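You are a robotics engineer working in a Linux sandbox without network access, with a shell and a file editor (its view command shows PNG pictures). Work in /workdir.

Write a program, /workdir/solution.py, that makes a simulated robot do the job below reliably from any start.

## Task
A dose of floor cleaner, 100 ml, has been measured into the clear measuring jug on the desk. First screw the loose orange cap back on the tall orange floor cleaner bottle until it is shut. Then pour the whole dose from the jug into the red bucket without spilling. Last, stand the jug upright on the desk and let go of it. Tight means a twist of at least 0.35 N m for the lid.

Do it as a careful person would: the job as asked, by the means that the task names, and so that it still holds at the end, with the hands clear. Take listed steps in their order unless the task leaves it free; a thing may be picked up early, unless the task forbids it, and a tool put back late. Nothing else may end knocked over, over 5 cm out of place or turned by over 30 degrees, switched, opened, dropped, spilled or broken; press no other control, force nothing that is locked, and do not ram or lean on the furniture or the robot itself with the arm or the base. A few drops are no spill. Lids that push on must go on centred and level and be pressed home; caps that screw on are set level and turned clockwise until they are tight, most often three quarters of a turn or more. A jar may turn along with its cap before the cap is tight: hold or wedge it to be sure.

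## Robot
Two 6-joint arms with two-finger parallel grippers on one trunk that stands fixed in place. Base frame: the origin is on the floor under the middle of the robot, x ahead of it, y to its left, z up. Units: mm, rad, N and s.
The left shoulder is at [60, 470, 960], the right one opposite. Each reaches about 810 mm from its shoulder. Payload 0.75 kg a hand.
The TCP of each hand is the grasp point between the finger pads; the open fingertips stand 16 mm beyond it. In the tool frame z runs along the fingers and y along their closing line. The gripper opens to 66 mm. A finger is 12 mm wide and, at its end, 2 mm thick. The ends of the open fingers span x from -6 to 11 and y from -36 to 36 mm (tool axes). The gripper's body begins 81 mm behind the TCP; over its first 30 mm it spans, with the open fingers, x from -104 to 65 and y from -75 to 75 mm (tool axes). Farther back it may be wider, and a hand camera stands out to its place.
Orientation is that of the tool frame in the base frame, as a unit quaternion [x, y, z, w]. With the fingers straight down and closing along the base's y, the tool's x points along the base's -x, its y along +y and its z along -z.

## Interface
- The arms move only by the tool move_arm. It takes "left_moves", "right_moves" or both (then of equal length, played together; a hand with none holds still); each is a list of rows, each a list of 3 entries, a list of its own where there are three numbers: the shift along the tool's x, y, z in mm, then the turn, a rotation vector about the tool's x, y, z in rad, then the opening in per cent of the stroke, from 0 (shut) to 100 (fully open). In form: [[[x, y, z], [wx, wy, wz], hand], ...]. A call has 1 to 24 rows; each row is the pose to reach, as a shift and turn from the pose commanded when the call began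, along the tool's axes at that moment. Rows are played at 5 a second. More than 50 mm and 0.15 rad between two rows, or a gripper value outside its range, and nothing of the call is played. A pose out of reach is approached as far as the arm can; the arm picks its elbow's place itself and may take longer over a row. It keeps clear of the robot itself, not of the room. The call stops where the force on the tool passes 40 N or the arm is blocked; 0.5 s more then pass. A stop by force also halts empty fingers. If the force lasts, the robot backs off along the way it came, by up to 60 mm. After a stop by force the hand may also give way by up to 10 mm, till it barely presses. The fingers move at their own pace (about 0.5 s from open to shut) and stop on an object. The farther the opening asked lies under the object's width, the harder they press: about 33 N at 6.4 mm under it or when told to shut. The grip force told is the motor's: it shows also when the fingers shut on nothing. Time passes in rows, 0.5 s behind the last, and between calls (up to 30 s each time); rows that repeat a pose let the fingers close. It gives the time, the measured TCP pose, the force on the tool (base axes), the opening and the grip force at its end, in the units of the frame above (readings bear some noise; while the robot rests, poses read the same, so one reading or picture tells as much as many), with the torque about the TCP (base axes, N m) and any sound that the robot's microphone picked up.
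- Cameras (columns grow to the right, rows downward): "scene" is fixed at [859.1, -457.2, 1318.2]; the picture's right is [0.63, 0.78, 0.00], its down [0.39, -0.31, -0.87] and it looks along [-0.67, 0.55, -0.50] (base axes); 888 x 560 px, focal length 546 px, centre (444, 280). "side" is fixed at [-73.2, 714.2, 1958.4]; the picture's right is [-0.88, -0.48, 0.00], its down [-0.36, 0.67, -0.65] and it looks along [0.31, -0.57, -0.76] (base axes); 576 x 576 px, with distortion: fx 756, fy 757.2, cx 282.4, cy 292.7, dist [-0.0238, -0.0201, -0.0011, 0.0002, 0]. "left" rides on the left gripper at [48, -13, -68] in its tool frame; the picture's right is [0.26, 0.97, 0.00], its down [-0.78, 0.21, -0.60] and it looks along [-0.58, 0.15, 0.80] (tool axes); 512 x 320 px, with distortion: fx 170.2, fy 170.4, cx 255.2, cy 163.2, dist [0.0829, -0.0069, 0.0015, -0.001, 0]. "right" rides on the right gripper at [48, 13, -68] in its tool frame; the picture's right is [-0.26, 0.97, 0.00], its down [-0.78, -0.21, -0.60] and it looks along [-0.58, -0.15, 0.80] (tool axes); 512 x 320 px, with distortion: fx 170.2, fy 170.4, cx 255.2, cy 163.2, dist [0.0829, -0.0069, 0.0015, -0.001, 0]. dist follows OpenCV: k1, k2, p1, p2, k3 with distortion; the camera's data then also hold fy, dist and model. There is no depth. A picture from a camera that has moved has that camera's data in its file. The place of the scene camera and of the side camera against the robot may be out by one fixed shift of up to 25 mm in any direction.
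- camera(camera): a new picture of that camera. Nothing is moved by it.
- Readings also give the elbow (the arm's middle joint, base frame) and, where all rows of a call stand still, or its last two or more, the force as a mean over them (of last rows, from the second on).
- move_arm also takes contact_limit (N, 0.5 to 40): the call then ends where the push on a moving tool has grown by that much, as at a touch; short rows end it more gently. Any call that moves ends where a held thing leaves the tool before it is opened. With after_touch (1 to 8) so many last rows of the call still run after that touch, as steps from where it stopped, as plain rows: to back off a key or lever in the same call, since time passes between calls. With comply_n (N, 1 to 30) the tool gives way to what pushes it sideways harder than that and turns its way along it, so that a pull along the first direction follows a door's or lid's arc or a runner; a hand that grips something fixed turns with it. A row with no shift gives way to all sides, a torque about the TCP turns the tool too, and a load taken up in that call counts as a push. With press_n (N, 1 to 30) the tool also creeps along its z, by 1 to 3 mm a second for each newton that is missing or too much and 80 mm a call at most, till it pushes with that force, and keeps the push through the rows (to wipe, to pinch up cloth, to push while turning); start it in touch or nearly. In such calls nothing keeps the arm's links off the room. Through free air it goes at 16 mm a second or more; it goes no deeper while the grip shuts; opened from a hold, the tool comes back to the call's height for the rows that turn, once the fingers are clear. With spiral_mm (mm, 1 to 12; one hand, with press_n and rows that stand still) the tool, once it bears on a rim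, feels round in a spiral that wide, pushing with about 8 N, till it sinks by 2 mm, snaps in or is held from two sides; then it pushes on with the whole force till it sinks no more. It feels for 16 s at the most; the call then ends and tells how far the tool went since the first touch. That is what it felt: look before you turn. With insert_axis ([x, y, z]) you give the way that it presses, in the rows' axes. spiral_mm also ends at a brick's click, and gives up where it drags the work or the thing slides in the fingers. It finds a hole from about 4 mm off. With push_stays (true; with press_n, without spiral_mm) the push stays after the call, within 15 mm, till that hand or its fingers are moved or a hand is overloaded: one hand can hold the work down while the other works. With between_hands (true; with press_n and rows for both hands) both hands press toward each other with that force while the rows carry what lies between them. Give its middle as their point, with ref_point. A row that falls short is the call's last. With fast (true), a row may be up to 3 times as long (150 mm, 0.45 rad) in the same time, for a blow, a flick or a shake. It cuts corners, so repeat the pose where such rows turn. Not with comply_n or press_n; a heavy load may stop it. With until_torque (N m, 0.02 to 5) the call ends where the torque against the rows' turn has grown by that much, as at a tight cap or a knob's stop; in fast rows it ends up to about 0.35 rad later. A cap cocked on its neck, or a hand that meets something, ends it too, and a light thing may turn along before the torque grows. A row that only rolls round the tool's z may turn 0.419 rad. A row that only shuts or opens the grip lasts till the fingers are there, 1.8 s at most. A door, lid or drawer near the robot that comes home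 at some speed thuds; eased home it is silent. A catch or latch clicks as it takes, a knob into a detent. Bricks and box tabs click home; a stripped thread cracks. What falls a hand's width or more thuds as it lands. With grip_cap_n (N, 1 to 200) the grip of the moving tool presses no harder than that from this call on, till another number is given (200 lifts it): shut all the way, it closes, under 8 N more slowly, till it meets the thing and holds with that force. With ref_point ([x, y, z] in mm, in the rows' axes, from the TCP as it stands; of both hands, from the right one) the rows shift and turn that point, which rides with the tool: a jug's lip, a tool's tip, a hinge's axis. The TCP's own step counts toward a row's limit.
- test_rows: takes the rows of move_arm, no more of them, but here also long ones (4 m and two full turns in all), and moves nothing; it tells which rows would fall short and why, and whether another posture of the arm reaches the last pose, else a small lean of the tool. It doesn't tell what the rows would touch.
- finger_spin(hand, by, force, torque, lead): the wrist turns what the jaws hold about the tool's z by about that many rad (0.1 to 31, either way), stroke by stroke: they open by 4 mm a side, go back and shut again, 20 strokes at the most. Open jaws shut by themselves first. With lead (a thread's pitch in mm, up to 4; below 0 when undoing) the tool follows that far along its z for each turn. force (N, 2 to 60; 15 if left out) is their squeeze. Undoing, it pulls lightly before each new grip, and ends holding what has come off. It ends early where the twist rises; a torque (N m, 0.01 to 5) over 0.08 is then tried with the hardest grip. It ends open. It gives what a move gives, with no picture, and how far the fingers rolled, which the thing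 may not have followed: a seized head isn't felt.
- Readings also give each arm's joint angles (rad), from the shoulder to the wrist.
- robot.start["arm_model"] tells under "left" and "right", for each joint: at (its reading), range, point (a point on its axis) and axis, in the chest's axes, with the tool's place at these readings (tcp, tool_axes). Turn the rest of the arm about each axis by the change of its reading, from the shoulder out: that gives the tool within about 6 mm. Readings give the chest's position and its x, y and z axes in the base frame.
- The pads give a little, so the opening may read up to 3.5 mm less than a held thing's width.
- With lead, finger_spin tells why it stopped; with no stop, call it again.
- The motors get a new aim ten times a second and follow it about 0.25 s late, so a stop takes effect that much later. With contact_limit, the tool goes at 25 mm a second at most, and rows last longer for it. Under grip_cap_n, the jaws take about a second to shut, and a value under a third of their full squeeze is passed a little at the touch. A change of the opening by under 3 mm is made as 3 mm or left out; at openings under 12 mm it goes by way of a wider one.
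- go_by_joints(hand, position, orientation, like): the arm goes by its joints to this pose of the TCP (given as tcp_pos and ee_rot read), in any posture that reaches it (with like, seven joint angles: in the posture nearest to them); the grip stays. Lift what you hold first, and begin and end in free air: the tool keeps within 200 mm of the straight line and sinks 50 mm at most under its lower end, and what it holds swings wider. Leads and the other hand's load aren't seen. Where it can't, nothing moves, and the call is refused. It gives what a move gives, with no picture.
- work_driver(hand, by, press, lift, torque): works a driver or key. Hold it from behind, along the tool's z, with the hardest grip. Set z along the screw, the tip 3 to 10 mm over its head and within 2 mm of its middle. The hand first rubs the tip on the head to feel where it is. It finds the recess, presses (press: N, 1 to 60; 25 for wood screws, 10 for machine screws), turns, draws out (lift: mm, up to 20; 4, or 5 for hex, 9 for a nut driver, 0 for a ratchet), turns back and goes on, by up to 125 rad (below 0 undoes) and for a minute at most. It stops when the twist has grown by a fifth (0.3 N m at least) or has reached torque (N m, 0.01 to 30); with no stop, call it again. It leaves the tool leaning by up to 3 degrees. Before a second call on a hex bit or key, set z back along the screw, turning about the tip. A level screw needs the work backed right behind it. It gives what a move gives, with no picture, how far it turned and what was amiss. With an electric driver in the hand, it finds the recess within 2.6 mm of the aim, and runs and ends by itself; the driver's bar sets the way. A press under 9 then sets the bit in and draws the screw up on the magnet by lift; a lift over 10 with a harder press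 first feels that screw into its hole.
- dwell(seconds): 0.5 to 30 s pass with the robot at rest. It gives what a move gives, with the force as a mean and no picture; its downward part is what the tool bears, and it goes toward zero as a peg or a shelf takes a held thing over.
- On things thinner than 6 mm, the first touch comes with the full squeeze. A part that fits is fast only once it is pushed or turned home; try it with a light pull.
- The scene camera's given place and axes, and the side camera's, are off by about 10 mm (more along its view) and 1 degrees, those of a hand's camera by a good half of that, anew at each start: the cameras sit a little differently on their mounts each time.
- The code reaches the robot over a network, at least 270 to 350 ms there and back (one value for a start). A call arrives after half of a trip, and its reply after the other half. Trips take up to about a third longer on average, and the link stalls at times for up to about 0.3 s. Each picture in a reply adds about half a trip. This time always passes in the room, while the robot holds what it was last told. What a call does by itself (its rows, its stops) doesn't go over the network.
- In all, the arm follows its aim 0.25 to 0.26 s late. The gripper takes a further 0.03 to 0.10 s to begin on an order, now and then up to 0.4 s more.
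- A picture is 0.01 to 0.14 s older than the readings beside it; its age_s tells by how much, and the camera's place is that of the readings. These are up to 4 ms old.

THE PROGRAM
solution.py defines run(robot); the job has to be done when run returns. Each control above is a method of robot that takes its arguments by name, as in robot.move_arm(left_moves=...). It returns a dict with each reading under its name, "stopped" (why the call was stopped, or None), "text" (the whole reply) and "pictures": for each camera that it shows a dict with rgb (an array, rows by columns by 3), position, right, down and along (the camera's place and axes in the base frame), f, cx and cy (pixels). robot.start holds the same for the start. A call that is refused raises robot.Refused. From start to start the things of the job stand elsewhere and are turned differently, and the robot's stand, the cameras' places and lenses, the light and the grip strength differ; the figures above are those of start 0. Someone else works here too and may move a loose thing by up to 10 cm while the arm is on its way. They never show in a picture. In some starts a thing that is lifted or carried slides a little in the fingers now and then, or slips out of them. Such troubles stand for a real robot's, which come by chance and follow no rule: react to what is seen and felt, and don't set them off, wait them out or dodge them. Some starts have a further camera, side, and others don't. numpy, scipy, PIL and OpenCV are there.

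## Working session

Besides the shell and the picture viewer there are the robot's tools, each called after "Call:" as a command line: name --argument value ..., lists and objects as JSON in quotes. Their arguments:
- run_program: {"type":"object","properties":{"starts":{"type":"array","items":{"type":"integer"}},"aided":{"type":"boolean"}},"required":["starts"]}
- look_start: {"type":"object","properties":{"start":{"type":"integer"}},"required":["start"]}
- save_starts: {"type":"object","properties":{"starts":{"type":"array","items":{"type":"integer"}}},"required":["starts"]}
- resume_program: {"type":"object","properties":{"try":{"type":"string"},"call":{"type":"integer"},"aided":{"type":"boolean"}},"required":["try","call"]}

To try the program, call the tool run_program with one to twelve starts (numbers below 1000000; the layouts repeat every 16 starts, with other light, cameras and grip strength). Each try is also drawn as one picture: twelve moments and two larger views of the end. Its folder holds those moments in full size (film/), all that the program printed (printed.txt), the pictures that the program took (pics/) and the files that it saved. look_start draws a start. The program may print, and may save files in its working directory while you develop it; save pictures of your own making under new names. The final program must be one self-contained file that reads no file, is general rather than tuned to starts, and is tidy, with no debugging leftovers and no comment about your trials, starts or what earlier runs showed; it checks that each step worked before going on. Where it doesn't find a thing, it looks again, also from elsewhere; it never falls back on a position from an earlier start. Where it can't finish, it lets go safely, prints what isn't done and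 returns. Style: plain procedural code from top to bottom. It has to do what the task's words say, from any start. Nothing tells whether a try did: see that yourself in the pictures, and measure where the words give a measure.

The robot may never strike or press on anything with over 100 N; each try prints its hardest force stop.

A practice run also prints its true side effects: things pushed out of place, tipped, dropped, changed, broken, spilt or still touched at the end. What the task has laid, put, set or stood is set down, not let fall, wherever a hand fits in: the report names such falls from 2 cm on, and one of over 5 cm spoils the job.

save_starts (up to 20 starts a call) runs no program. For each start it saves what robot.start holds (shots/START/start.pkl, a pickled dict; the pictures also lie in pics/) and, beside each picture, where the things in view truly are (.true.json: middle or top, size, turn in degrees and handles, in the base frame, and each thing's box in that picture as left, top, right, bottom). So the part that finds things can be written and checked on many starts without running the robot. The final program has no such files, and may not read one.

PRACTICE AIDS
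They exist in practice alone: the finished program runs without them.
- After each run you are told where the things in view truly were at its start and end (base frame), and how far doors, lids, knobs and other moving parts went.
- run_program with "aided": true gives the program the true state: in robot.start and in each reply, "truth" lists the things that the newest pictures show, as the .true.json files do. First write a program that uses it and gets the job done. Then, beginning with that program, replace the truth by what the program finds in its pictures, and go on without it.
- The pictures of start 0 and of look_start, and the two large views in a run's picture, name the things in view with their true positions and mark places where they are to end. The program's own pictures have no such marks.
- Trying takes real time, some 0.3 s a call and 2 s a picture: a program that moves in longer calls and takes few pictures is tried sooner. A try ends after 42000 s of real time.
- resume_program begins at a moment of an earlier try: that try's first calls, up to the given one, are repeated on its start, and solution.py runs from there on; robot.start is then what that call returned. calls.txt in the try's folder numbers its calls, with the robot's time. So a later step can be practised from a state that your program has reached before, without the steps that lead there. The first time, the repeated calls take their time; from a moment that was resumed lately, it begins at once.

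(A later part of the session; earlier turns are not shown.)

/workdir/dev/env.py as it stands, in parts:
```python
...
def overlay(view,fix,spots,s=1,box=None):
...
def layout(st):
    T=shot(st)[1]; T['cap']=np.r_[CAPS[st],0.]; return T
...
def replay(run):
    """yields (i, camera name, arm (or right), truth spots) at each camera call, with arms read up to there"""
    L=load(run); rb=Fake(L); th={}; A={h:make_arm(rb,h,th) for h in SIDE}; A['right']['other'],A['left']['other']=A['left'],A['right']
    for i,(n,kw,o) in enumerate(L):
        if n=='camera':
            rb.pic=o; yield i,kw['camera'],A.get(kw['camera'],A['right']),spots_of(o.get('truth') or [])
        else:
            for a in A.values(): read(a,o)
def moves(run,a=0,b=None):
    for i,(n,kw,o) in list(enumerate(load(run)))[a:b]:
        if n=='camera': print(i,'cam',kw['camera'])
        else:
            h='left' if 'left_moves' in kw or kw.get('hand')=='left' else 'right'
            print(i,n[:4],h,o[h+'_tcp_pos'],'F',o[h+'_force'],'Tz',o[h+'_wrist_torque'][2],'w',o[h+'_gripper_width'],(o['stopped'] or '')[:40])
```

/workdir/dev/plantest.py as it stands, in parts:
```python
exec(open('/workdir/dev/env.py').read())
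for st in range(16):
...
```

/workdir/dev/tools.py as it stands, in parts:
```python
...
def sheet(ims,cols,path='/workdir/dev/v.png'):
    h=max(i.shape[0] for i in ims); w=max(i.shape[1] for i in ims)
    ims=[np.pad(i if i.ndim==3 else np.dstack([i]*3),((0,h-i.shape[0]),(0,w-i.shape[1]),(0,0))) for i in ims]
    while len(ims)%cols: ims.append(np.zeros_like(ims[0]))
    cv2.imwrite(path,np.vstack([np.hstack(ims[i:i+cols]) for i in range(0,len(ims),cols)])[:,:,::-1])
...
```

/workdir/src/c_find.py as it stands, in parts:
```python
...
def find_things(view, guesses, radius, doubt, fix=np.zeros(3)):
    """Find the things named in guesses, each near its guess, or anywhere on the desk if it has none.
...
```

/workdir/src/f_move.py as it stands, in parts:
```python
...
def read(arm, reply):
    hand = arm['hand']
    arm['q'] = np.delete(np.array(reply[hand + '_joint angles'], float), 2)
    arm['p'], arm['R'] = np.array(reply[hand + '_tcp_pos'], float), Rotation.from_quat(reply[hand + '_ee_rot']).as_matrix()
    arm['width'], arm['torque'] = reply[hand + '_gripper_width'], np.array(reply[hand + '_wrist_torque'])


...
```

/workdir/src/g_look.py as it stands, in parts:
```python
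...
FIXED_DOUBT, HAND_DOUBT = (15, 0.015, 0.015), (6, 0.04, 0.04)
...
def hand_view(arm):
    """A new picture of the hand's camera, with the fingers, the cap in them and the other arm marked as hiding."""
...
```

```bash
cd /workdir && cat src/d_kin.py src/e_plan.py
```

```text
# ---------------------------------------------------------------- the arms' geometry

SIDE = {'right': 1, 'left': -1}
UPPER_ARM, FOREARM, HAND, CRANK = 305.9, 300.0, 199.7, 0.196
LOWEST = np.array([-3.054, -1.815, CRANK, -3.054, 0.15, -3.054])
HIGHEST = np.array([3.054, 1.221, 3.106, 3.054, 2.199, 3.054])


def shoulder(hand):
    return np.array([60.0, -470.0 * SIDE[hand], 960.0])


def links(hand, q):
    """Elbow, wrist and tool axes for one or many sets of six joint angles."""
    q0, q1, q2, q3, q4, q5 = (q * [SIDE[hand], 1, 1, SIDE[hand], 1, SIDE[hand]]).T
    elbow = shoulder(hand) + UPPER_ARM * (rot_z(q0) @ rot_y(q1 + CRANK))[..., 2]
    forearm = rot_z(q0) @ rot_y(q1 + q2)
    return elbow, elbow + FOREARM * forearm[..., 2], forearm @ rot_z(q3) @ rot_y(q4) @ rot_z(q5)


def forward(hand, q):
    _, wrist, R = links(hand, q)
    return wrist + HAND * R[..., 2], R


def inverse(hand, poses):
    """Joint angles for a row of poses, with the elbow up and the wrist bent down. Too far gives an overstretched elbow."""
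    p, R = np.array([pose[0] for pose in poses], float), np.array([pose[1] for pose in poses])
    d = p - HAND * R[..., 2] - shoulder(hand)
    cosine = ((d ** 2).sum(1) - UPPER_ARM ** 2 - FOREARM ** 2) / (2 * UPPER_ARM * FOREARM)
    bend = np.where(cosine < 1, np.arccos(np.clip(cosine, -1, 1)), 1 - cosine)
    q0 = heading(d)
    q1 = np.arctan2(np.hypot(d[:, 0], d[:, 1]), d[:, 2]) - CRANK
    q1 -= np.arctan2(FOREARM * np.sin(bend), UPPER_ARM + FOREARM * np.cos(bend))
    M = (rot_z(q0) @ rot_y(q1 + bend + CRANK)).transpose(0, 2, 1) @ R
    q3, q4, q5 = heading(M[:, :, 2]), np.arccos(np.clip(M[:, 2, 2], -1, 1)), heading(M[:, 2] * [-1, 1, 1])
    return np.column_stack([SIDE[hand] * q0, q1, bend + CRANK, SIDE[hand] * q3, q4, SIDE[hand] * q5])


def hand_down(yaw, lean=0.0):
    """Tool axes with the fingers down and leaning toward the heading yaw; the camera is on the other side."""
    return rot_z(yaw) @ rot_y(np.pi - lean)


def line(poses, step=20.0, turn=0.1):
    """Poses at short steps along straight lines through the given ones."""
    out = [poses[0]]
    for (p0, R0), (p1, R1) in zip(poses, poses[1:]):
        w = rot_vector(R0.T @ R1)
        n = int(np.ceil(max(np.linalg.norm(p1 - p0) / step, np.linalg.norm(w) / turn, 1)))
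        shares = np.arange(1, n + 1)[:, None] / n
        out += zip(p0 + (p1 - p0) * shares, R0 @ rot(w * shares))
    return out


def joint_line(postures, turn=0.1):
    """Joint angles at short steps along straight lines through the given ones."""
    out = [postures[0]]
    for a, b in zip(postures, postures[1:]):
        n = int(np.linalg.norm((b - a) * [1.6, 1.6, 1.4, 1, 1, 1]) / turn) + 1
        out += list(np.linspace(a, b, n + 1)[1:])
    return np.array(out)


def hand_balls(width):
    """Balls (x, y, z, radius in tool axes) that cover the gripper; the first FINGER_BALLS are its fingers."""
    h = width / 2
    fingers = [(4, h + 2, 8, 6), (3, h + 6, -10, 13), (12, h + 12, -32, 15), (-8, h + 12, -32, 15)]
    body = [(14, h + 15, -57, 18), (-14, h + 15, -57, 18), (0, 57, -90, 23), (0, 22, -92, 26), (52, 10, -80, 18)]
    pairs = [(x, s * y, z, r) for x, y, z, r in fingers + body for s in (-1, 1)]
    return np.array(pairs + [(-88, 0, -118, 31), (-48, 0, -125, 23), (0, 0, -125, 38), (0, 0, -165, 36)], float)


FINGER_BALLS = 8


def place_balls(hand, path, balls):
    """Centres (pose, ball, xyz) and radii of the tool's balls and of the forearm along a joint path."""
    elbow, wrist, R = links(hand, np.atleast_2d(path))
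    on_tool = wrist[:, None] + (balls[:, :3] + HAND * UP) @ R.transpose(0, 2, 1)
    on_forearm = wrist[:, None] + (elbow - wrist)[:, None] * np.linspace(0, 1, 8)[:, None]
    return np.concatenate([on_tool, on_forearm], 1), np.r_[balls[:, 3], np.full(8, 38.0)]


def joint_room(path):
    """How far a joint path keeps from the joints' ends; negative if it passes one or jumps."""
    ends = np.minimum(path - LOWEST, HIGHEST - path) - [0, 0, 0.08, 0, 0, 0]
    return min(ends.min(), 0.8 - np.abs(np.diff(path, axis=0)).max(initial=0))


# ---------------------------------------------------------------- planning

PLATFORM_FRONT, PLATFORM_TOP, BACKGROUND_TOP = 180.0, 833.0, 960.0
POSTS = dict(bucket=[(0, (0, 205, 225, BUCKET_HEIGHT), (99, 118, 142, 138))],
             bottle=[(0, (165, 212, 255), (31, 21, 20)), (-19, (165, 200), (31, 12)), (19, (165, 200), (31, 12))],
             jug=[(0, (0, JUG_HEIGHT), (49, 61)), (58, (0, JUG_HEIGHT), (0, 14)), (-70, (135,), (12,)), (-90, (133,), (12,))],
             cap=[(0, (CAP_HEIGHT,), (20,))])
OPEN, JUG_OPENING, STROKE = 66.0, 50.0, 2.6
# Each stage of the pour: the jug's tilt and heading in degrees, and how far its lip is short of and above the bucket's middle.
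POUR = ((35, 65, 115, 68), (55, 85, 60, 82), (70, 100, 35, 60), (90, 105, 20, 34), (106, 105, 20, 34))
CAP_GRIP, NECK_GRIP, SHOULDER_GRIP = 21.0, 236.0, 203.0
STEPS_BACK = ((0, 0), (0, -25), (-30, -20), (-60, 0), (-50, 50))
JUG_BALLS = np.array([[*p, 12.0] for r, z in ((37, 12), (43, 72), (49, 133)) for p in ring(r, z, n=10)]
                     + [[60, 0, 135, 12], [-90, 0, 45, 14]])


def corner_gap(beside, above):
    return np.where((beside > 0) & (above > 0), np.hypot(beside, above), np.maximum(beside, above))


def gaps(points, things):
    """The distance of the points from each obstacle. Whatever stands behind the things counts as a wall."""
    x, z = points[..., 0], points[..., 2] - DESK
    back = max(spot[0] + (150 if name == 'bucket' else 110) for name, spot in things.items())
    found = dict(desk=z, platform=corner_gap(x - PLATFORM_FRONT, z + DESK - PLATFORM_TOP),
                 background=corner_gap(back - x, z + DESK - BACKGROUND_TOP))
    for name, spot in things.items():
        for along, heights, radii in POSTS[name]:
            beside = np.linalg.norm(points[..., :2] - spot[:2] - along * toward(spot[2])[:2], axis=-1)
            gap = corner_gap(beside - np.interp(z, heights, radii), z - heights[-1])
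            found[name] = np.minimum(gap, found.get(name, np.inf))
    return found


def clearance(hand, path, balls, things, other=None, fingers_at=(), skip=(), leaving=False):
    """The least gap along a joint path, to the things and to the balls of the other arm.

    The fingers may touch what is named in fingers_at. A path that is leaving a tight place is only asked not to come
    closer than it starts. Joints near their ends count as a small gap."""
    centres, radii = place_balls(hand, path, balls)
    least = 400 * joint_room(np.atleast_2d(path))
    for name, gap in gaps(centres, things).items():
        gap = (gap - radii)[:, FINGER_BALLS * (name in fingers_at):]
        if name not in skip:
            least = min(least, gap.min() + leaving * max(0, 15 - gap[0].min()))
    if other is not None:
        apart = cdist(centres.reshape(-1, 3), other[0].reshape(-1, 3)).reshape(-1, len(radii), len(other[0]), len(other[1]))
        least = min(least, (apart.min((0, 2)) - radii[:, None] - other[1]).min())
    return least


def find_route(hand, start, goal, balls, things, other):
    """A joint path from start to goal, with the shoulder raised on the way as far as needed, and its clearance."""
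    enough = min(35, *(clearance(hand, q, balls, things, other) - 2 for q in (start, goal)))
    best = -np.inf, None
    for first, last in ((0, 0), (0, 0.25), (0.25, 0), (0.25, 0.25), (0, 0.5), (0.5, 0), (0.5, 0.5), (0.8, 0.8)):
        path = joint_line([start, start - [0, first, 0, 0, 0, 0], goal - [0, last, 0, 0, 0, 0], goal])
        best = max(best, (clearance(hand, path, balls, things, other), path), key=lambda route: route[0])
        if best[0] >= enough:
            break
    return best


def straight(hand, *poses):
    """The joint path along straight lines through the poses."""
    return inverse(hand, line(poses, 30, 0.15))


def backed(pose, distance):
    return pose[0] - distance * pose[1][:, 2], pose[1]


def best_of(options):
    """Among (clearance, cost, plan), the one with the most room for its cost. A clearance counts up to 30 mm."""
    return max(options, key=lambda option: min(option[0], 30) - option[1] - 100 * (option[0] < 5), default=(-np.inf, 0, None))


def plan_pinch(things, name, height, shifts=((0, 0, 0),)):
    """How the right hand takes a thing from above at this height and carries it along the shifts."""
    p, options = at_height(things[name], DESK + height), []
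    outward = heading(p - shoulder('right'))
    for lean, turn in product((0.0, 0.2, -0.2, 0.4, -0.4), np.arange(-11, 12) * np.pi / 12):
        R = hand_down(outward + turn, lean)
        path = straight('right', backed((p, R), 70), *((p + shift, R) for shift in shifts))
        gap = clearance('right', path, hand_balls(OPEN), things, fingers_at=(name, 'desk'))
        options.append((gap, 40 * abs(lean) + abs(turn), R))
    return best_of(options)


def twist_path(spot, middle):
    """The right arm's joint path for a clockwise stroke on the cap, with its last joint passing through middle."""
    q = straight('right', (at_height(spot, DESK + CAP_SEAT + CAP_GRIP), hand_down(0)))[0]
    return np.array([np.r_[q[:5], middle + roll] for roll in np.linspace(-STROKE / 2, STROKE / 2, 9)])


def hold_pose(spot, hold):
    return at_height(spot, DESK + SHOULDER_GRIP), hand_down(hold['azimuth'], np.pi / 2 - hold['dip']) @ rot_z(hold['roll'])


def plan_hold(things):
    """How the left hand holds the bottle by its shoulder while the right hand turns the cap."""
    spot, options = things['bottle'], []
    over = at_height(spot, DESK + NECK_TOP + CAP_GRIP + 18)
    if joint_room(straight('right', (over, hand_down(heading(over - shoulder('right')))))) < 0.03:
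        return best_of([])
    strokes = {middle: twist_path(spot, middle) for middle in (-1.57, -0.8, 0.0, 0.8, 1.57)}
    for azimuth, dip, roll in product(np.radians(np.arange(-100, 41, 10)), (0.0, 0.07, 0.14), (0.0, np.pi)):
        hold = dict(azimuth=azimuth, dip=dip, roll=roll)
        path = straight('left', backed(hold_pose(spot, hold), 70), hold_pose(spot, hold))
        gap = clearance('left', path, hand_balls(OPEN), things, fingers_at=('bottle',))
        askew = abs(wrap(2 * (azimuth - spot[2]))) / 2
        for middle in strokes if gap > 0 else ():
            between = clearance('right', strokes[middle], hand_balls(48)[FINGER_BALLS:], things,
                                place_balls('left', path[-1], hand_balls(48)), skip=('bottle',))
            cost = 10 * dip + 8 * askew ** 2 + abs(middle)
            options.append((min(gap, between), cost, dict(hold, middle=middle)))
    return best_of(options)


def plan_bottle_shift(things):
    """The shortest shift of the bottle that leaves room to pick up the cap and to screw it on with both hands."""
    options = []
    for length in (0, 22, 44, 66, 88):
        for angle in np.arange(12 if length else 1) * np.pi / 6:
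            shift = length * toward(angle)
            moved = dict(things, bottle=things['bottle'] + shift)
            body = np.vstack([standing(BOTTLE_RINGS[k][::4], moved['bottle']) for k in (1, 3)])
            around = gaps(body, things)
            if length and (min(around[name].min() for name in ('cap', 'jug', 'bucket', 'background')) < 12
                           or moved['bottle'][0] < min(things['bottle'][0], things['cap'][0] + 30)):
                continue
            gap, cost, _ = plan_hold(moved)
            options.append((min(gap, plan_pinch(moved, 'cap', CAP_GRIP)[0]), cost / 2 + length / 5, shift))
        if best_of(options)[0] > 11:
            break
    return best_of(options)


def jug_grips():
    """Ways to hold the jug: by the top of its handle, or else by its wall. Each is the hand's pose in the jug's frame,
    with the heading there of the side to pour over, which is opposite the hand."""
    grips = [dict(p=np.array([-77.0, 0, 120]), R=hand_down(0.0, lean), pours=0.0, lip=72.0, width=18.0, cost=20 * abs(lean - 0.3))
             for lean in (0.3, 0.15, 0.45)]
    for pours, side, lean in product(np.radians([40, -40, 65, -65, 90, -90, 115, -115, 138, -138]), (1, -1), (0, 0.22, -0.22)):
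        R = rot_z(pours) @ rot_y(-0.085) @ hand_down(side * np.pi / 2, lean)
        grips.append(dict(p=at_height(-58 * toward(pours), 128), R=R, pours=pours, lip=60.0, width=2.0,
                          cost=20 + 2 * abs(pours) + 20 * abs(lean)))
    return grips


def with_jug(grip):
    """Balls that cover the hand and the jug in it."""
    return np.vstack([hand_balls(grip['width']), np.column_stack([(JUG_BALLS[:, :3] - grip['p']) @ grip['R'], JUG_BALLS[:, 3]])])


def jug_poses(grip, stations):
    """Hand poses that take the jug through stations (x, y, z of its foot, heading of its pouring side, tilt)."""
    stations = np.array(stations, float)
    way = np.vstack([stations[:1]] + [np.linspace(a, b, int(np.linalg.norm((b - a) * [1, 1, 1, 250, 300]) / 30) + 2)[1:]
                                      for a, b in zip(stations, stations[1:])])
    R = rot_z(way[:, 3]) @ rot_y(way[:, 4]) @ rot_z(-grip['pours'])
    return list(zip(way[:, :3] + R @ grip['p'], R @ grip['R']))


def stands_at(spot, grip, height=0.0):
    return [spot[0], spot[1], DESK + height, wrap(spot[2] + grip['pours']), 0.0]


def pour_stations(bucket, grip, outward, swing):
    """The jug tips sideways to the arm's outward heading, and its lip comes in low over the bucket's rim."""
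    stations = []
    for tilt, aside, short, above in POUR:
        tilt, azimuth = np.radians(tilt), outward + swing * np.radians(aside)
        lip = at_height(bucket, DESK + BUCKET_HEIGHT + above + 8 * abs(grip['pours'])) - short * toward(azimuth) - 25 * toward(outward)
        stations.append([*(lip - rot_z(azimuth) @ rot_y(tilt) @ [grip['lip'], 0, JUG_HEIGHT]), azimuth, tilt])
    return stations


def take_pose(spot, grip):
    return jug_poses(grip, [stands_at(spot, grip)])[0]


def plan_pour(things, grip):
    """The stations from the jug's spot to the bucket, and those of the pour."""
    rest = {name: spot for name, spot in things.items() if name != 'jug'}
    lifted, balls, options = np.array(stands_at(things['jug'], grip, 25)), with_jug(grip), []
    outward = heading(at_height(things['bucket'], 0) - shoulder('left'))
    for swing, laps in product((1.0, 1.15, -1.0), (-1, 0, 1)):
        pour = pour_stations(things['bucket'], grip, outward + 2 * np.pi * laps, swing)
        turn, pour_poses = pour[0][3] - lifted[3], jug_poses(grip, pour)
        for back, rise, share in product(STEPS_BACK, (150, 210, 270), (0.0, 0.7)) if abs(turn) < 4 else ():
            carry = [lifted, lifted + [*back, 85, 0, 0], lifted + [*back, rise, share * turn, 0.3 * share], pour[0]]
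            path = inverse('left', jug_poses(grip, carry) + pour_poses)
            if joint_room(path) > 0.03:
                cost = abs(turn) + np.hypot(*back) / 25 + share + 30 * max(0, 0.25 - joint_room(path))
                options.append((clearance('left', path, balls, rest, leaving=True), cost, (carry, pour)))
    return best_of(options)


def plan_jug(things):
    """The grip on the jug that the left hand can take and pour with."""
    options = []
    for grip in jug_grips():
        path = straight('left', backed(take_pose(things['jug'], grip), 110), take_pose(things['jug'], grip))
        gap = clearance('left', path, hand_balls(JUG_OPENING), things, fingers_at=('jug',))
        options.append((gap, grip['cost'], grip))
    while options:
        gap, _, grip = best = best_of(options)
        if gap > 4 and plan_pour(things, grip)[0] > 4:
            return grip
        options = [option for option in options if option is not best]
    raise Failed('there is no room to take the jug and pour')
```

```bash
cd /workdir && cat src/f_move.py src/g_look.py src/h_job.py dev/log.py dev/e11.py dev/env.py dev/tools.py
```

```text
# ---------------------------------------------------------------- moving an arm

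class Failed(Exception):
    """A step went wrong in a way that it cannot put right by itself."""


def make_arm(robot, hand, things):
    arm = dict(robot=robot, hand=hand, things=things, grip=100.0, mounts=[], fix=np.zeros(3), load=None,
               lag_up=np.array([3, 0, 5, 2, 4, 4]) / 1000, lag_down=np.array([-5, -36, -17, -2, -6, -6]) / 1000)
    read(arm, robot.start)
    arm['aim'] = arm['q']
    return arm


def read(arm, reply):
    hand = arm['hand']
    arm['q'] = np.delete(np.array(reply[hand + '_joint angles'], float), 2)
    arm['p'], arm['R'] = np.array(reply[hand + '_tcp_pos'], float), Rotation.from_quat(reply[hand + '_ee_rot']).as_matrix()
    arm['width'], arm['torque'] = reply[hand + '_gripper_width'], np.array(reply[hand + '_wrist_torque'])


def play(arm, aims, **options):
    """Command a row of joint angles. False if the call was stopped."""
    hand, robot = arm['hand'], arm['robot']
    way = [arm['aim']]
    for aim in np.clip(aims, LOWEST + 0.02, HIGHEST - 0.02):
        (p0, R0), (p1, R1) = forward(hand, way[-1]), forward(hand, aim)
        n = int(max(np.linalg.norm(p1 - p0) / 42, np.linalg.norm(rot_vector(R0.T @ R1)) / 0.135)) + 1
        way += list(np.linspace(way[-1], aim, n + 1)[1:])
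    for k in range(1, len(way), 24):
        part = way[k:k + 24]
        p0, R0 = forward(hand, arm['aim'])
        rows = [[((p - p0) @ R0).tolist(), rot_vector(R0.T @ R).tolist(), float(arm['grip'])]
                for p, R in zip(*forward(hand, np.array(part)))]
        reply = robot.move_arm(**{hand + '_moves': rows}, **options)
        read(arm, reply)
        arm['aim'] = part[-1]
        if reply['stopped']:
            arm['aim'] = arm['q']
            return False
        if 'out of reach' in reply['text']:
            take_new_aim(arm)
            return False
    return True


def take_new_aim(arm):
    """Command the pose where the hand is, so that the commanded pose is known again."""
    q = arm['q'] + (arm['lag_up'] + arm['lag_down']) / 2
    p, R = forward(arm['hand'], q)
    read(arm, arm['robot'].go_by_joints(hand=arm['hand'], position=p.tolist(), like=np.insert(q, 2, 0).tolist(),
                                        orientation=Rotation.from_matrix(R).as_quat().tolist()))
    arm['aim'] = q


def follow(arm, path, free=True, **options):
    """Move along a joint path, leading each soft joint by the lag that it has in its direction of motion.

    The lags are learnt again after each move through free air."""
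    q, lag, sense, aims = arm['q'], arm['aim'] - arm['q'], np.zeros(6), []
    for goal in path:
        moving = np.abs(goal - q) > 0.0012
        sense = np.where(moving, np.sign(goal - q), sense)
        lag = np.where(sense > 0, arm['lag_up'], np.where(sense < 0, arm['lag_down'], lag))
        q = np.where(moving, goal, q)
        aims.append(q + lag)
    done = play(arm, aims + aims[-1:], **options)
    if done and free:
        seen = np.clip(arm['aim'] - arm['q'], [-0.02, -0.09, -0.06, -0.04, -0.04, -0.03], 0.04)
        arm['lag_up'] = np.where(sense > 0, seen, np.maximum(arm['lag_up'], seen))
        arm['lag_down'] = np.where(sense < 0, seen, np.minimum(arm['lag_down'], seen))
    return done


def within_reach(hand, p, R):
    """The pose, with the tool tipped outward as little as it takes for the arm to get there."""
    axis = np.cross(R[:, 2], toward(heading(p - shoulder(hand))))
    for angle in np.arange(0, 0.3, 0.01):
        if joint_room(inverse(hand, [(p, rot(angle * axis) @ R)])) > -0.02:
            return p, rot(angle * axis) @ R
    raise Failed('a pose is out of reach')


def glide(arm, pose, step=25.0, exact=False):
    """Move the tool straight to a pose through free air; if exact, correct until it is within a millimetre."""
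    p, R = within_reach(arm['hand'], *pose)
    path = inverse(arm['hand'], line([(arm['p'], arm['R']), (p, R)], step))
    if np.abs(np.diff(path, axis=0)).max() > 0.8:
        raise Failed('a joint would have to turn right round')
    move(arm, path[1:])
    for _ in range(3 if exact else 0):
        if np.linalg.norm(arm['p'] - p) > 1.0:
            move(arm, path[-1:])


def move(arm, path):
    if not follow(arm, path):
        raise Failed(f"the {arm['hand']} arm was stopped on its way")


def balls_of(arm):
    return place_balls(arm['hand'], arm['q'], hand_balls(arm['width']))


def travel(arm, pose):
    """Go round the things and the other arm to a pose."""
    goal = inverse(arm['hand'], [within_reach(arm['hand'], *pose)])[0]
    gap, path = find_route(arm['hand'], arm['q'], goal, hand_balls(arm['width']), arm['things'], balls_of(arm['other']))
    if gap < 0:
        raise Failed(f"there is no clear way for the {arm['hand']} arm")
    arm['fix'] = np.zeros(3)
    move(arm, path[1:])


def park(arm):
    travel(arm, (np.array([250.0, -440.0 * SIDE[arm['hand']], 1170.0]), hand_down(0.0)))


def set_grip(arm, width):
    """Set the opening in mm, with 0 to squeeze."""
    arm['grip'] = width / 0.66
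    play(arm, [arm['aim']] * 4)


def lower_onto(arm, pose, beyond):
    """Sink toward a pose in short steps, and at most so far beyond it, until the hand stays behind. True if it did."""
    p, R = pose
    for height in np.arange(arm['p'][2] - 3, p[2] - beyond - 0.1, -3.0):
        moved = follow(arm, inverse(arm['hand'], [(at_height(p, height), R)]), free=False)
        if not moved or arm['p'][2] > height + 3.5:
            return True
    return False
# ---------------------------------------------------------------- looking

NAMES = ('bucket', 'bottle', 'jug', 'cap')
FIXED_DOUBT, HAND_DOUBT = (15, 0.015, 0.015), (6, 0.04, 0.04)
CORNERS = unit(np.array([d for d in product((-1, 0, 1), repeat=3) if any(d)]))


def on_tool(arm, points):
    return arm['p'] + np.asarray(points, float) @ arm['R'].T


def remounted(view, arm, mount):
    """The view with its camera shifted by mount[:3] and turned by mount[3:], in tool axes."""
    return dict(view, p=view['p'] + arm['R'] @ mount[:3], R=rot(arm['R'] @ mount[3:]) @ view['R'])


def fit_mount(arm, view):
    """Where the hand's camera truly sits, from the edges of the open fingers, and the share of them that matched."""
    h, points, ahead = arm['width'] / 2, [], []
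    for s in (-1, 1):
        back, middle, front = np.array([[8.9, s * (h + 1.9), 12.4], [8.9, s * (h + 0.15), 12.4], [-0.9, s * (h + 0.15), 12.4]])
        for a, b, n in ((back + [6.6, s * 11.7, -30], back, 24), (middle, front, 12), (front, front + [-9.9, s * 2.4, -30], 24)):
            points.append(np.linspace(0.88 * a + 0.12 * b, 0.12 * a + 0.88 * b, n))
            ahead.append(points[-1] - s * unit(b - a))
    points = on_tool(arm, np.vstack(points))
    normal = normals(project(view, points), project(view, on_tool(arm, np.vstack(ahead))))
    shifts = np.array(list(product(np.arange(-16, 16.1, 1.33), repeat=3)))
    uv = project(view, points[::2] - (shifts @ arm['R'].T)[:, None])
    step = sample(view['dark'], uv - 3 * normal[::2]) - sample(view['dark'], uv + 3 * normal[::2])
    mount = np.r_[shifts[np.clip(step, -0.12, 0.2).mean(1).argmax()], 0, 0, 0]
    for span in (6, 4, 2, 2):
        edge, weight = find_edges(view, project(remounted(view, arm, mount), points), normal, span, 'dark')

        def misses(mount):
            return ((project(remounted(view, arm, mount), points) - edge) * normal).sum(1)

        mount = solve(lambda mount: misses(mount) * weight / 0.3, mount, np.zeros(6), [5, 5, 5, 0.008, 0.008, 0.008])
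    return np.mean((np.abs(misses(mount)) < 0.7) & (weight > 0)), mount


def ball_parts(arm):
    centres, radii = balls_of(arm)
    return list(centres[0, :, None] + radii[:, None, None] * CORNERS)


def hand_view(arm):
    """A new picture of the hand's camera, with the fingers, the cap in them and the other arm marked as hiding."""
    view = make_view(arm['robot'].camera(camera=arm['hand'])['pictures'][arm['hand']])
    if arm['width'] > OPEN - 2 and sum(share > 0.9 for share, _ in arm['mounts']) < 3:
        arm['mounts'].append(fit_mount(arm, view))
    if arm['mounts']:
        best = max(share for share, _ in arm['mounts'])
        view = remounted(view, arm, np.mean([mount for share, mount in arm['mounts'] if share > best - 0.05], 0))
    finger = np.array([[-0.9, 0, 12.4], [8.9, 0, 12.4], [8.9, 2, 12.4], [22, 25, -48], [-21, 5, -48], [28, 5, -48], [-21, 25, -48]])
    parts = [on_tool(arm, (finger + [0, arm['width'] / 2, 0]) * [1, s, 1]) for s in (-1, 1)]
    if arm['load'] and arm['load']['name'] == 'cap':
        parts.append(on_tool(arm, arm['load']['p'] + SOLIDS['cap'][0] @ arm['load']['R'].T))
    return hidden_by(view, parts + [part for part in ball_parts(arm['other']) if (part[0] - view['p']) @ view['R'][:, 2] > 60])


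def as_read(arm, pose):
    """What the arm must read to truly be at a pose among the things that its camera saw last."""
    untip = rot([arm['fix'][1], arm['fix'][2], 0]).T
    return arm['eye'] + untip @ (pose[0] - arm['eye'] - arm['fix'][0] * UP), untip @ pose[1]


def look(arm, guesses, radius, doubt=HAND_DOUBT):
    """Look with the hand's camera and note where the things are. Gives the names of those seen."""
    view, things = hand_view(arm), arm['things']
    arm['fix'], spots = find_things(view, guesses, radius, doubt, arm['fix'])
    arm['eye'] = view['p']
    for name, spot in spots.items():
        if np.isnan(spot[2]) and name in things:
            spot[2] = things[name][2]
        if not np.isnan(spot[2]):
            things[name] = spot
    return [name for name in spots if name in things]


def fixed_look(arm, camera, guesses, radius=0):
    """The spots of the things as a fixed camera sees them, which may all be off by a few centimetres."""
    view = make_view(arm['robot'].camera(camera=camera)['pictures'][camera])
    return find_things(hidden_by(view, ball_parts(arm) + ball_parts(arm['other']), 1), guesses, radius, FIXED_DOUBT)[1]


def lookout(arm, target, aside):
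    """A high pose from which the hand's camera has the target ahead of its fingers."""
    outward = target[:2] - shoulder(arm['hand'])[:2]
    back = np.clip(np.linalg.norm(outward) - 420, 20, 200)
    return at_height(target[:2] - back * unit(outward), 1110), hand_down(heading(outward) + aside, back / 500)


def survey(arm, names):
    """Find these things: roughly with the fixed cameras, then from above with the hand, from several places if need be."""
    things = arm['things']
    for camera in ('scene', 'side'):
        missing = [name for name in names if name not in things]
        if missing and camera in arm['robot'].start['pictures']:
            found = fixed_look(arm, camera, dict.fromkeys(names))
            things.update({name: np.nan_to_num(found[name]) for name in missing if name in found})
    unseen = list(names)
    for attempt, aside in enumerate((0.0, 0.0, 0.6, -0.6, 0.0, 0.0)):
        known = [things[name] for name in unseen if name in things]
        target = np.mean(known, 0) if known and attempt < 4 else np.array([400.0, 250.0 * (attempt % 2) - 220.0])
        travel(arm, lookout(arm, target, aside))
        guesses = {name: None if attempt and name in unseen else things.get(name) for name in names}
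        unseen = [name for name in set(unseen) - set(look(arm, guesses, 50))]
        if not unseen:
            return
    raise Failed(f"the {' and the '.join(unseen)} cannot be found")


def approach(arm, name, pose_at, distances=(110, 45)):
    """Close in along the tool's axis on the pose that pose_at gives for a thing's spot, looking and correcting on the way."""
    things = arm['things']
    planned = things[name]
    travel(arm, backed(pose_at(planned), distances[0]))
    for distance in (*distances[1:], 12):
        if name not in look(arm, things, 27) or np.linalg.norm((things[name] - planned)[:2]) > 30:
            raise Failed(f'the {name} is not where it was')
        glide(arm, backed(as_read(arm, pose_at(things[name])), distance), exact=True)
    glide(arm, as_read(arm, pose_at(things[name])), step=4)
# ---------------------------------------------------------------- the job

def grasp(arm, name, width):
    """Shut the fingers on a thing of about this width, and note how it sits in them."""
    set_grip(arm, 0)
    if abs(arm['width'] - width) > max(0.2 * width, 5):
        raise Failed(f'the fingers missed the {name}')
    p, R = as_read(arm, (at_height(arm['things'][name], DESK), np.eye(3)))
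    arm['load'] = dict(name=name, p=(p - arm['p']) @ arm['R'], R=arm['R'].T @ R, width=arm['width'], home=(arm['p'], arm['R']))


def check_load(arm):
    if arm['width'] < 0.5 * arm['load']['width']:
        name, arm['load'] = arm['load']['name'], None
        raise Failed(f'the {name} slipped out of the fingers')


def let_go(arm, distance=70):
    arm['load'] = None
    set_grip(arm, OPEN)
    glide(arm, backed((arm['p'], arm['R']), distance))


def set_down(arm, pose):
    """Stand what the hand holds on the desk, where the hand has about this pose, and let go of it."""
    glide(arm, (pose[0] + 9 * UP, pose[1]), step=10, exact=True)
    if not lower_onto(arm, pose, 24):
        raise Failed(f"the {arm['load']['name']} does not meet the desk")
    follow(arm, [arm['q']], free=False)
    let_go(arm)


def shift_bottle(right, shift):
    things = right['things']
    gap, _, R = plan_pinch(things, 'bottle', NECK_GRIP, [0 * UP, 15 * UP, shift + 15 * UP, shift])
    if gap < 4:
        raise Failed('there is no room to shift the bottle')
    approach(right, 'bottle', lambda spot: (at_height(spot, DESK + NECK_GRIP), R), (90, 45))
    grasp(right, 'bottle', 33)
    p, R = right['load']['home']
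    glide(right, (p + 15 * UP, R), step=4)
    glide(right, (p + shift + 15 * UP, R), step=6)
    check_load(right)
    things['bottle'] = things['bottle'] + shift
    set_down(right, (p + shift, R))


def pick_cap(right):
    things = right['things']
    gap, _, R = plan_pinch(things, 'cap', CAP_GRIP)
    if gap < 4:
        raise Failed('there is no room to pick up the cap')
    approach(right, 'cap', lambda spot: (at_height(spot, DESK + CAP_GRIP), R))
    grasp(right, 'cap', 38)
    right['load']['p'][1] = 0.0
    del things['cap']
    glide(right, backed(right['load']['home'], 90))
    check_load(right)


def hold_bottle(left):
    gap, _, hold = plan_hold(left['things'])
    if gap < 2:
        raise Failed('there is no room for both hands at the bottle')
    approach(left, 'bottle', lambda spot: hold_pose(spot, hold), (70, 45))
    set_grip(left, 0)
    if left['width'] < 30:
        raise Failed('the fingers missed the bottle')
    return hold['middle']


def plan_seat(right):
    """The poses from which the right hand looks at the bottle's mouth and has the cap in it seated there."""
    load, things, options = right['load'], right['things'], []
    for yaw in np.arange(24) * np.pi / 12:
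        R = rot_z(yaw) @ load['R'].T
        seated = at_height(things['bottle'], DESK + CAP_SEAT) - R @ load['p'], R
        looking = at_height(things['bottle'], DESK + MOUTH) - R @ [25, 0, 62], R
        path = straight('right', looking, (seated[0] + 25 * UP, R), seated)
        gap = clearance('right', path, hand_balls(48)[FINGER_BALLS:], things, balls_of(right['other']), skip=('bottle',))
        options.append((gap, abs(path[-1, 5]), (looking, R)))
    return best_of(options)[2]


def seat_cap(right):
    """Set the cap level on the neck and feel it down over the neck."""
    load, things = right['load'], right['things']
    looking, R = plan_seat(right)
    travel(right, looking)
    check_load(right)
    if 'bottle' not in look(right, dict(bottle=things['bottle']), 27):
        raise Failed('the mouth of the bottle cannot be seen')
    p, R = as_read(right, (at_height(things['bottle'], DESK + CAP_SEAT) - R @ load['p'], R))
    glide(right, (p + (NECK_TOP - CAP_SEAT + 7) * UP, R), step=10, exact=True)
    return p, R
import pickle
np.set_printoptions(precision=2, suppress=True, linewidth=170)
class Log:
    def __init__(self, robot):
        self.r = robot; self.start = robot.start; self.Refused = robot.Refused; self.n = 0; self.last = robot.start
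        self.f = open('log.pkl', 'wb'); pickle.dump(('start', {}, robot.start), self.f)
    def __getattr__(self, name):
        fn = getattr(self.r, name)
        def call(**kw):
            out = fn(**kw); self.n += 1
            if name != 'camera': self.last = out
            if name != 'camera' and (out.get('stopped') or 'out of reach' in out['text']): print('  !', self.n, [l[:200] for l in out['text'].split('\n') if 'reach' in l or 'stopped' in l])
            pickle.dump((name, kw, out), self.f); self.f.flush()
            return out
        return call
def show(tag, arm, p=None):
    r = arm['robot'].last; h = arm['hand']
    print(tag, '#%d' % arm['robot'].n, 'p', arm['p'] if p is None else arm['p'] - p, 'q', arm['q'][3:], 'F', np.array(r[h + '_force']), 'T', arm['torque'], 'w', arm['width'])
def truth(robot, tag, cam, *names):
    for t in robot.camera(camera=cam).get('truth', []):
        if any(n in t['name'] for n in names): print(tag, t['name'], t.get('centre'), t.get('yaw'), t.get('tilt'), t.get('foot_top_z'))
def run(robot):
    robot = Log(robot); things = {}
    right, left = make_arm(robot, 'right', things), make_arm(robot, 'left', things)
    right['other'], left['other'] = left, right
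    survey(right, NAMES); print(things, right['fix'])
    park(left)
    pick_cap(right); show('cap', right); print(right['load']['p'], right['fix'], right['mounts'])
    park(right)
    hold_bottle(left); show('hold', left); print(things['bottle'], left['fix'], left['mounts']); truth(robot, 'held', 'left', 'bottle')
    p, R = seat_cap(right); show('over', right, p); print(things['bottle'], right['fix']); truth(robot, 'over', 'right', 'bottle', 'lid')
    r = robot.move_arm(right_moves=[[[0, 0, 0], [0, 0, 0], 0]] * 5, press_n=8, spiral_mm=6, insert_axis=(-UP @ right['R']).tolist())
    read(right, r); show('spiral', right, p); print([l for l in r['text'].split('\n') if not l.startswith(('left', 'right', 'chest'))]); truth(robot, 'seat', 'right', 'bottle', 'lid')
    r = robot.move_arm(right_moves=[[[0, 0, 0], [0, 0, 0], 0]] * 3); read(right, r); show('rest', right, p)
import sys; sys.path.insert(0,'/workdir/dev')
from tools import *
import time
for _f in sorted(glob.glob('/workdir/src/*.py')): exec(compile(open(_f).read(),_f,'exec'))
def shot(st):
    S=pickle.load(open(f'/workdir/shots/{st}/start.pkl','rb')); T={}
    for f in glob.glob(f'/workdir/shots/{st}/pics/*.true.json'):
        for t in json.load(open(f))['things']: T[t['name']]=t
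    return S,spots_of(T.values())
def spots_of(ts):
    o={}
    for t in ts:
        k={'cleaner bottle':'bottle','measuring jug':'jug','bucket':'bucket','lid':'cap'}.get(t['name'])
        if k:
            o[k]=np.r_[t['centre'][:2],np.radians(t['yaw'])]
            if k=='jug': o[k][2]+=np.pi; o[k][:2]+=14.7*toward(o[k][2])[:2]
    return o
def overlay(view,fix,spots,s=1,box=None):
    v=levelled(view,fix); im=view['image'].astype(np.uint8); off=(0,0)
    if box is not None: im=im[box[1]:box[3],box[0]:box[2]]; off=box[:2]
    im=big(im,s)
    for n,sp in spots.items():
        for pts,nr,c in edge_model(v,n,sp):
            uv=project(v,standing(pts,sp)); draw(im,uv[sample(view['clear'],uv)>.5][::2],s,off=off,dots=True)
    return im

CAPS={0:(320,-230),1:(320,-180),2:(370,-130),3:(320,-180),4:(370,-130),5:(320,-180),6:(270,-230),7:(320,-130),8:(320,-130),9:(270,-230),10:(320,-180),11:(320,-180),12:(370,-180),13:(270,-230),14:(320,-130),15:(320,-180)}
def layout(st):
    T=shot(st)[1]; T['cap']=np.r_[CAPS[st],0.]; return T
class Fake:
    def __init__(s,L): s.start=L[0][2]; s.pic=None
    def camera(s,camera): return s.pic
def replay(run):
    """yields (i, camera name, arm (or right), truth spots) at each camera call, with arms read up to there"""
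    L=load(run); rb=Fake(L); th={}; A={h:make_arm(rb,h,th) for h in SIDE}; A['right']['other'],A['left']['other']=A['left'],A['right']
    for i,(n,kw,o) in enumerate(L):
        if n=='camera':
            rb.pic=o; yield i,kw['camera'],A.get(kw['camera'],A['right']),spots_of(o.get('truth') or [])
        else:
            for a in A.values(): read(a,o)
def moves(run,a=0,b=None):
    for i,(n,kw,o) in list(enumerate(load(run)))[a:b]:
        if n=='camera': print(i,'cam',kw['camera'])
        else:
            h='left' if 'left_moves' in kw or kw.get('hand')=='left' else 'right'
            print(i,n[:4],h,o[h+'_tcp_pos'],'F',o[h+'_force'],'Tz',o[h+'_wrist_torque'][2],'w',o[h+'_gripper_width'],(o['stopped'] or '')[:40])
import pickle, json, glob, sys, os
import numpy as np, cv2
from scipy.spatial.transform import Rotation as Rot
from scipy.optimize import least_squares
np.set_printoptions(precision=2, suppress=True, linewidth=170)
def load(d):
    out=[]
    if not d.startswith('runs'): d=sorted(glob.glob(f'/workdir/runs/{d}*'))[-1]
    with open(d+'/log.pkl','rb') as f:
        while True:
            try: out.append(pickle.load(f))
            except EOFError: break
    return out
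def camR(c):
    R=np.column_stack([c['right'],c['down'],c['along']]); u,_,v=np.linalg.svd(R); return u@v
def camK(c): return np.array([[c['f'],0,c['cx']],[0,c.get('fy',c['f']),c['cy']],[0,0,1.]]), np.array(c.get('dist',np.zeros(5)),float)
def proj(c,P,R=None,p=None):
    R=camR(c) if R is None else R; p=c['position'] if p is None else p
    X=(np.atleast_2d(P)-p)@R; K,d=camK(c)
    return cv2.projectPoints(X.reshape(-1,1,3).astype(float),np.zeros(3),np.zeros(3),K,d)[0].reshape(-1,2)
def circle(c,r,n=60):
    a=np.linspace(0,2*np.pi,n); return np.array(c,float)+r*np.column_stack([np.cos(a),np.sin(a),0*a])
def sheet(ims,cols,path='/workdir/dev/v.png'):
    h=max(i.shape[0] for i in ims); w=max(i.shape[1] for i in ims)
    ims=[np.pad(i if i.ndim==3 else np.dstack([i]*3),((0,h-i.shape[0]),(0,w-i.shape[1]),(0,0))) for i in ims]
    while len(ims)%cols: ims.append(np.zeros_like(ims[0]))
    cv2.imwrite(path,np.vstack([np.hstack(ims[i:i+cols]) for i in range(0,len(ims),cols)])[:,:,::-1])
def big(im,s): return cv2.resize(np.ascontiguousarray(im),None,fx=s,fy=s,interpolation=cv2.INTER_CUBIC)
def draw(im,uv,s=1,col=(0,255,0),off=(0,0),dots=False):
    q=np.round((((np.asarray(uv)-off)+0.5)*s-0.5)*16).clip(-1e6,1e6).astype(np.int32)
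    if dots:
        for a in q: cv2.circle(im,tuple(int(v) for v in a),20,col,-1,cv2.LINE_AA,4)
    else: cv2.polylines(im,[q],False,col,1,cv2.LINE_AA,4)
def pics(L): return [(i,n,c) for i,(name,kw,o) in enumerate(L) for n,c in (o.get('pictures') or {}).items()]
```

```bash
cd /workdir && ls runs/014*; cat runs/014*/printed.txt; cat > /tmp/r.py <<'E'
exec(open('/workdir/dev/env.py').read())
moves('014')
ims=[]
for i,cam,arm,T in replay('014'):
    print(i,cam,T)
    if cam in('right','left'):
        v=hand_view(arm); print(arm['mounts'], arm['p'], arm['q'])
        G=layout(0)
        fix,sp=find_things(v,G,50,HAND_DOUBT); print(fix,sp)
        ims.append(overlay(v,fix,sp,1.5))
sheet(ims,2)
E
python3 /tmp/r.py
```

```text
calls.txt
film
film.png
log.pkl
pics
printed.txt
solution.py
{'bucket': array([424.28, 203.92,   0.11]), 'bottle': array([ 404.7 , -156.94,    2.31]), 'jug': array([326.74, -27.26,   0.  ]), 'cap': array([ 283.15, -248.41,    0.03])} [ 8.1  -0.08  0.05]
Traceback (most recent call last):
  File "solution.py", line 984, in run
    pick_cap(right); show('cap', right); print(right['load']['p'], right['fix'], right['mounts'])
    ~~~~~~~~^^^^^^^
  File "solution.py", line 914, in pick_cap
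    approach(right, 'cap', lambda spot: (at_height(spot, DESK + CAP_GRIP), R))
    ~~~~~~~~^^^^^^^^^^^^^^^^^^^^^^^^^^^^^^^^^^^^^^^^^^^^^^^^^^^^^^^^^^^^^^^^^^
  File "solution.py", line 859, in approach
    raise Failed(f'the {name} is not where it was')
<run_path>.Failed: the cap is not where it was
0 star right [253.4, -141.3, 1201.8] F [0.1, 1.2, -0.2] Tz 0.0 w 66.0 
1 cam scene
2 cam side
3 move right [308.4, -134.8, 1115.1] F [9.3, 14.8, 9.4] Tz -0.01 w 66.0 
4 cam right
5 move right [312.8, -135.5, 1117.4] F [-11.5, -13.7, -11.2] Tz 0.05 w 66.0 
6 cam right
7 move left [246.0, 439.7, 1173.8] F [8.3, -1.0, 10.8] Tz -0.01 w 66.0 
8 move right [290.8, -240.5, 914.3] F [1.4, 1.4, 7.3] Tz 0.07 w 66.0 
9 move right [282.6, -248.2, 862.5] F [-3.4, -4.1, 4.6] Tz 0.04 w 66.0 
10 cam right
1 scene {'bottle': array([ 425.  , -145.  ,   -0.89]), 'jug': array([359.7 , -10.  ,   6.28]), 'bucket': array([421.  , 210.  ,   1.73])}
2 side {'bottle': array([ 425.  , -145.  ,   -0.89]), 'jug': array([359.7 , -10.  ,   6.28]), 'bucket': array([421.  , 210.  ,   1.73])}
4 right {'bottle': array([ 425.  , -145.  ,   -0.89]), 'jug': array([359.7 , -10.  ,   6.28]), 'bucket': array([421.  , 210.  ,   1.73]), 'cap': array([ 320.  , -230.  ,   -1.57])}
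[(np.float64(0.8416666666666667), array([-0.24, -5.69,  0.85,  0.01, -0.  ,  0.01]))] [ 308.4 -134.8 1115.1] [ 0.93  0.04  1.35  0.    1.5  -0.  ]
[-4.19 -0.05 -0.02] {'bottle': array([ 417.14, -150.06,   -0.87]), 'bucket': array([432.87, 209.98,   1.84])}
6 right {'bottle': array([ 425.  , -145.  ,   -0.89]), 'jug': array([359.7 , -10.  ,   6.28]), 'bucket': array([421.  , 210.  ,   1.73]), 'cap': array([ 320.  , -230.  ,   -1.57])}
[(np.float64(0.8416666666666667), array([-0.24, -5.69,  0.85,  0.01, -0.  ,  0.01])), (np.float64(0.7833333333333333), array([-0.37, -5.57,  0.84,  0.01,  0.  ,  0.  ]))] [ 312.8 -135.5 1117.4] [ 0.92  0.17  1.16  0.    1.72 -0.  ]
[-3.39 -0.05 -0.01] {'bottle': array([ 416.39, -149.51,   -0.86]), 'bucket': array([428.09, 207.18,   2.43]), 'jug': array([353.85, -12.52,  -0.02]), 'cap': array([ 309.05, -231.36,   -0.23])}
10 right {'bottle': array([ 425.  , -145.  ,   -0.89]), 'jug': array([359.7 , -10.  ,   6.28]), 'bucket': array([421.  , 210.  ,   1.73]), 'cap': array([ 320.  , -230.  ,   -1.57])}
[(np.float64(0.8416666666666667), array([-0.24, -5.69,  0.85,  0.01, -0.  ,  0.01])), (np.float64(0.7833333333333333), array([-0.37, -5.57,  0.84,  0.01,  0.  ,  0.  ])), (np.float64(0.9833333333333333), array([-0.2 , -5.74,  1.17,  0.  , -0.  ,  0.  ]))] [ 282.6 -248.2  862.5] [0.78 0.08 2.19 0.01 0.87 1.04]
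[-6.88 -0.   -0.  ] {'cap': array([ 314.61, -225.09,   -0.06])}
```

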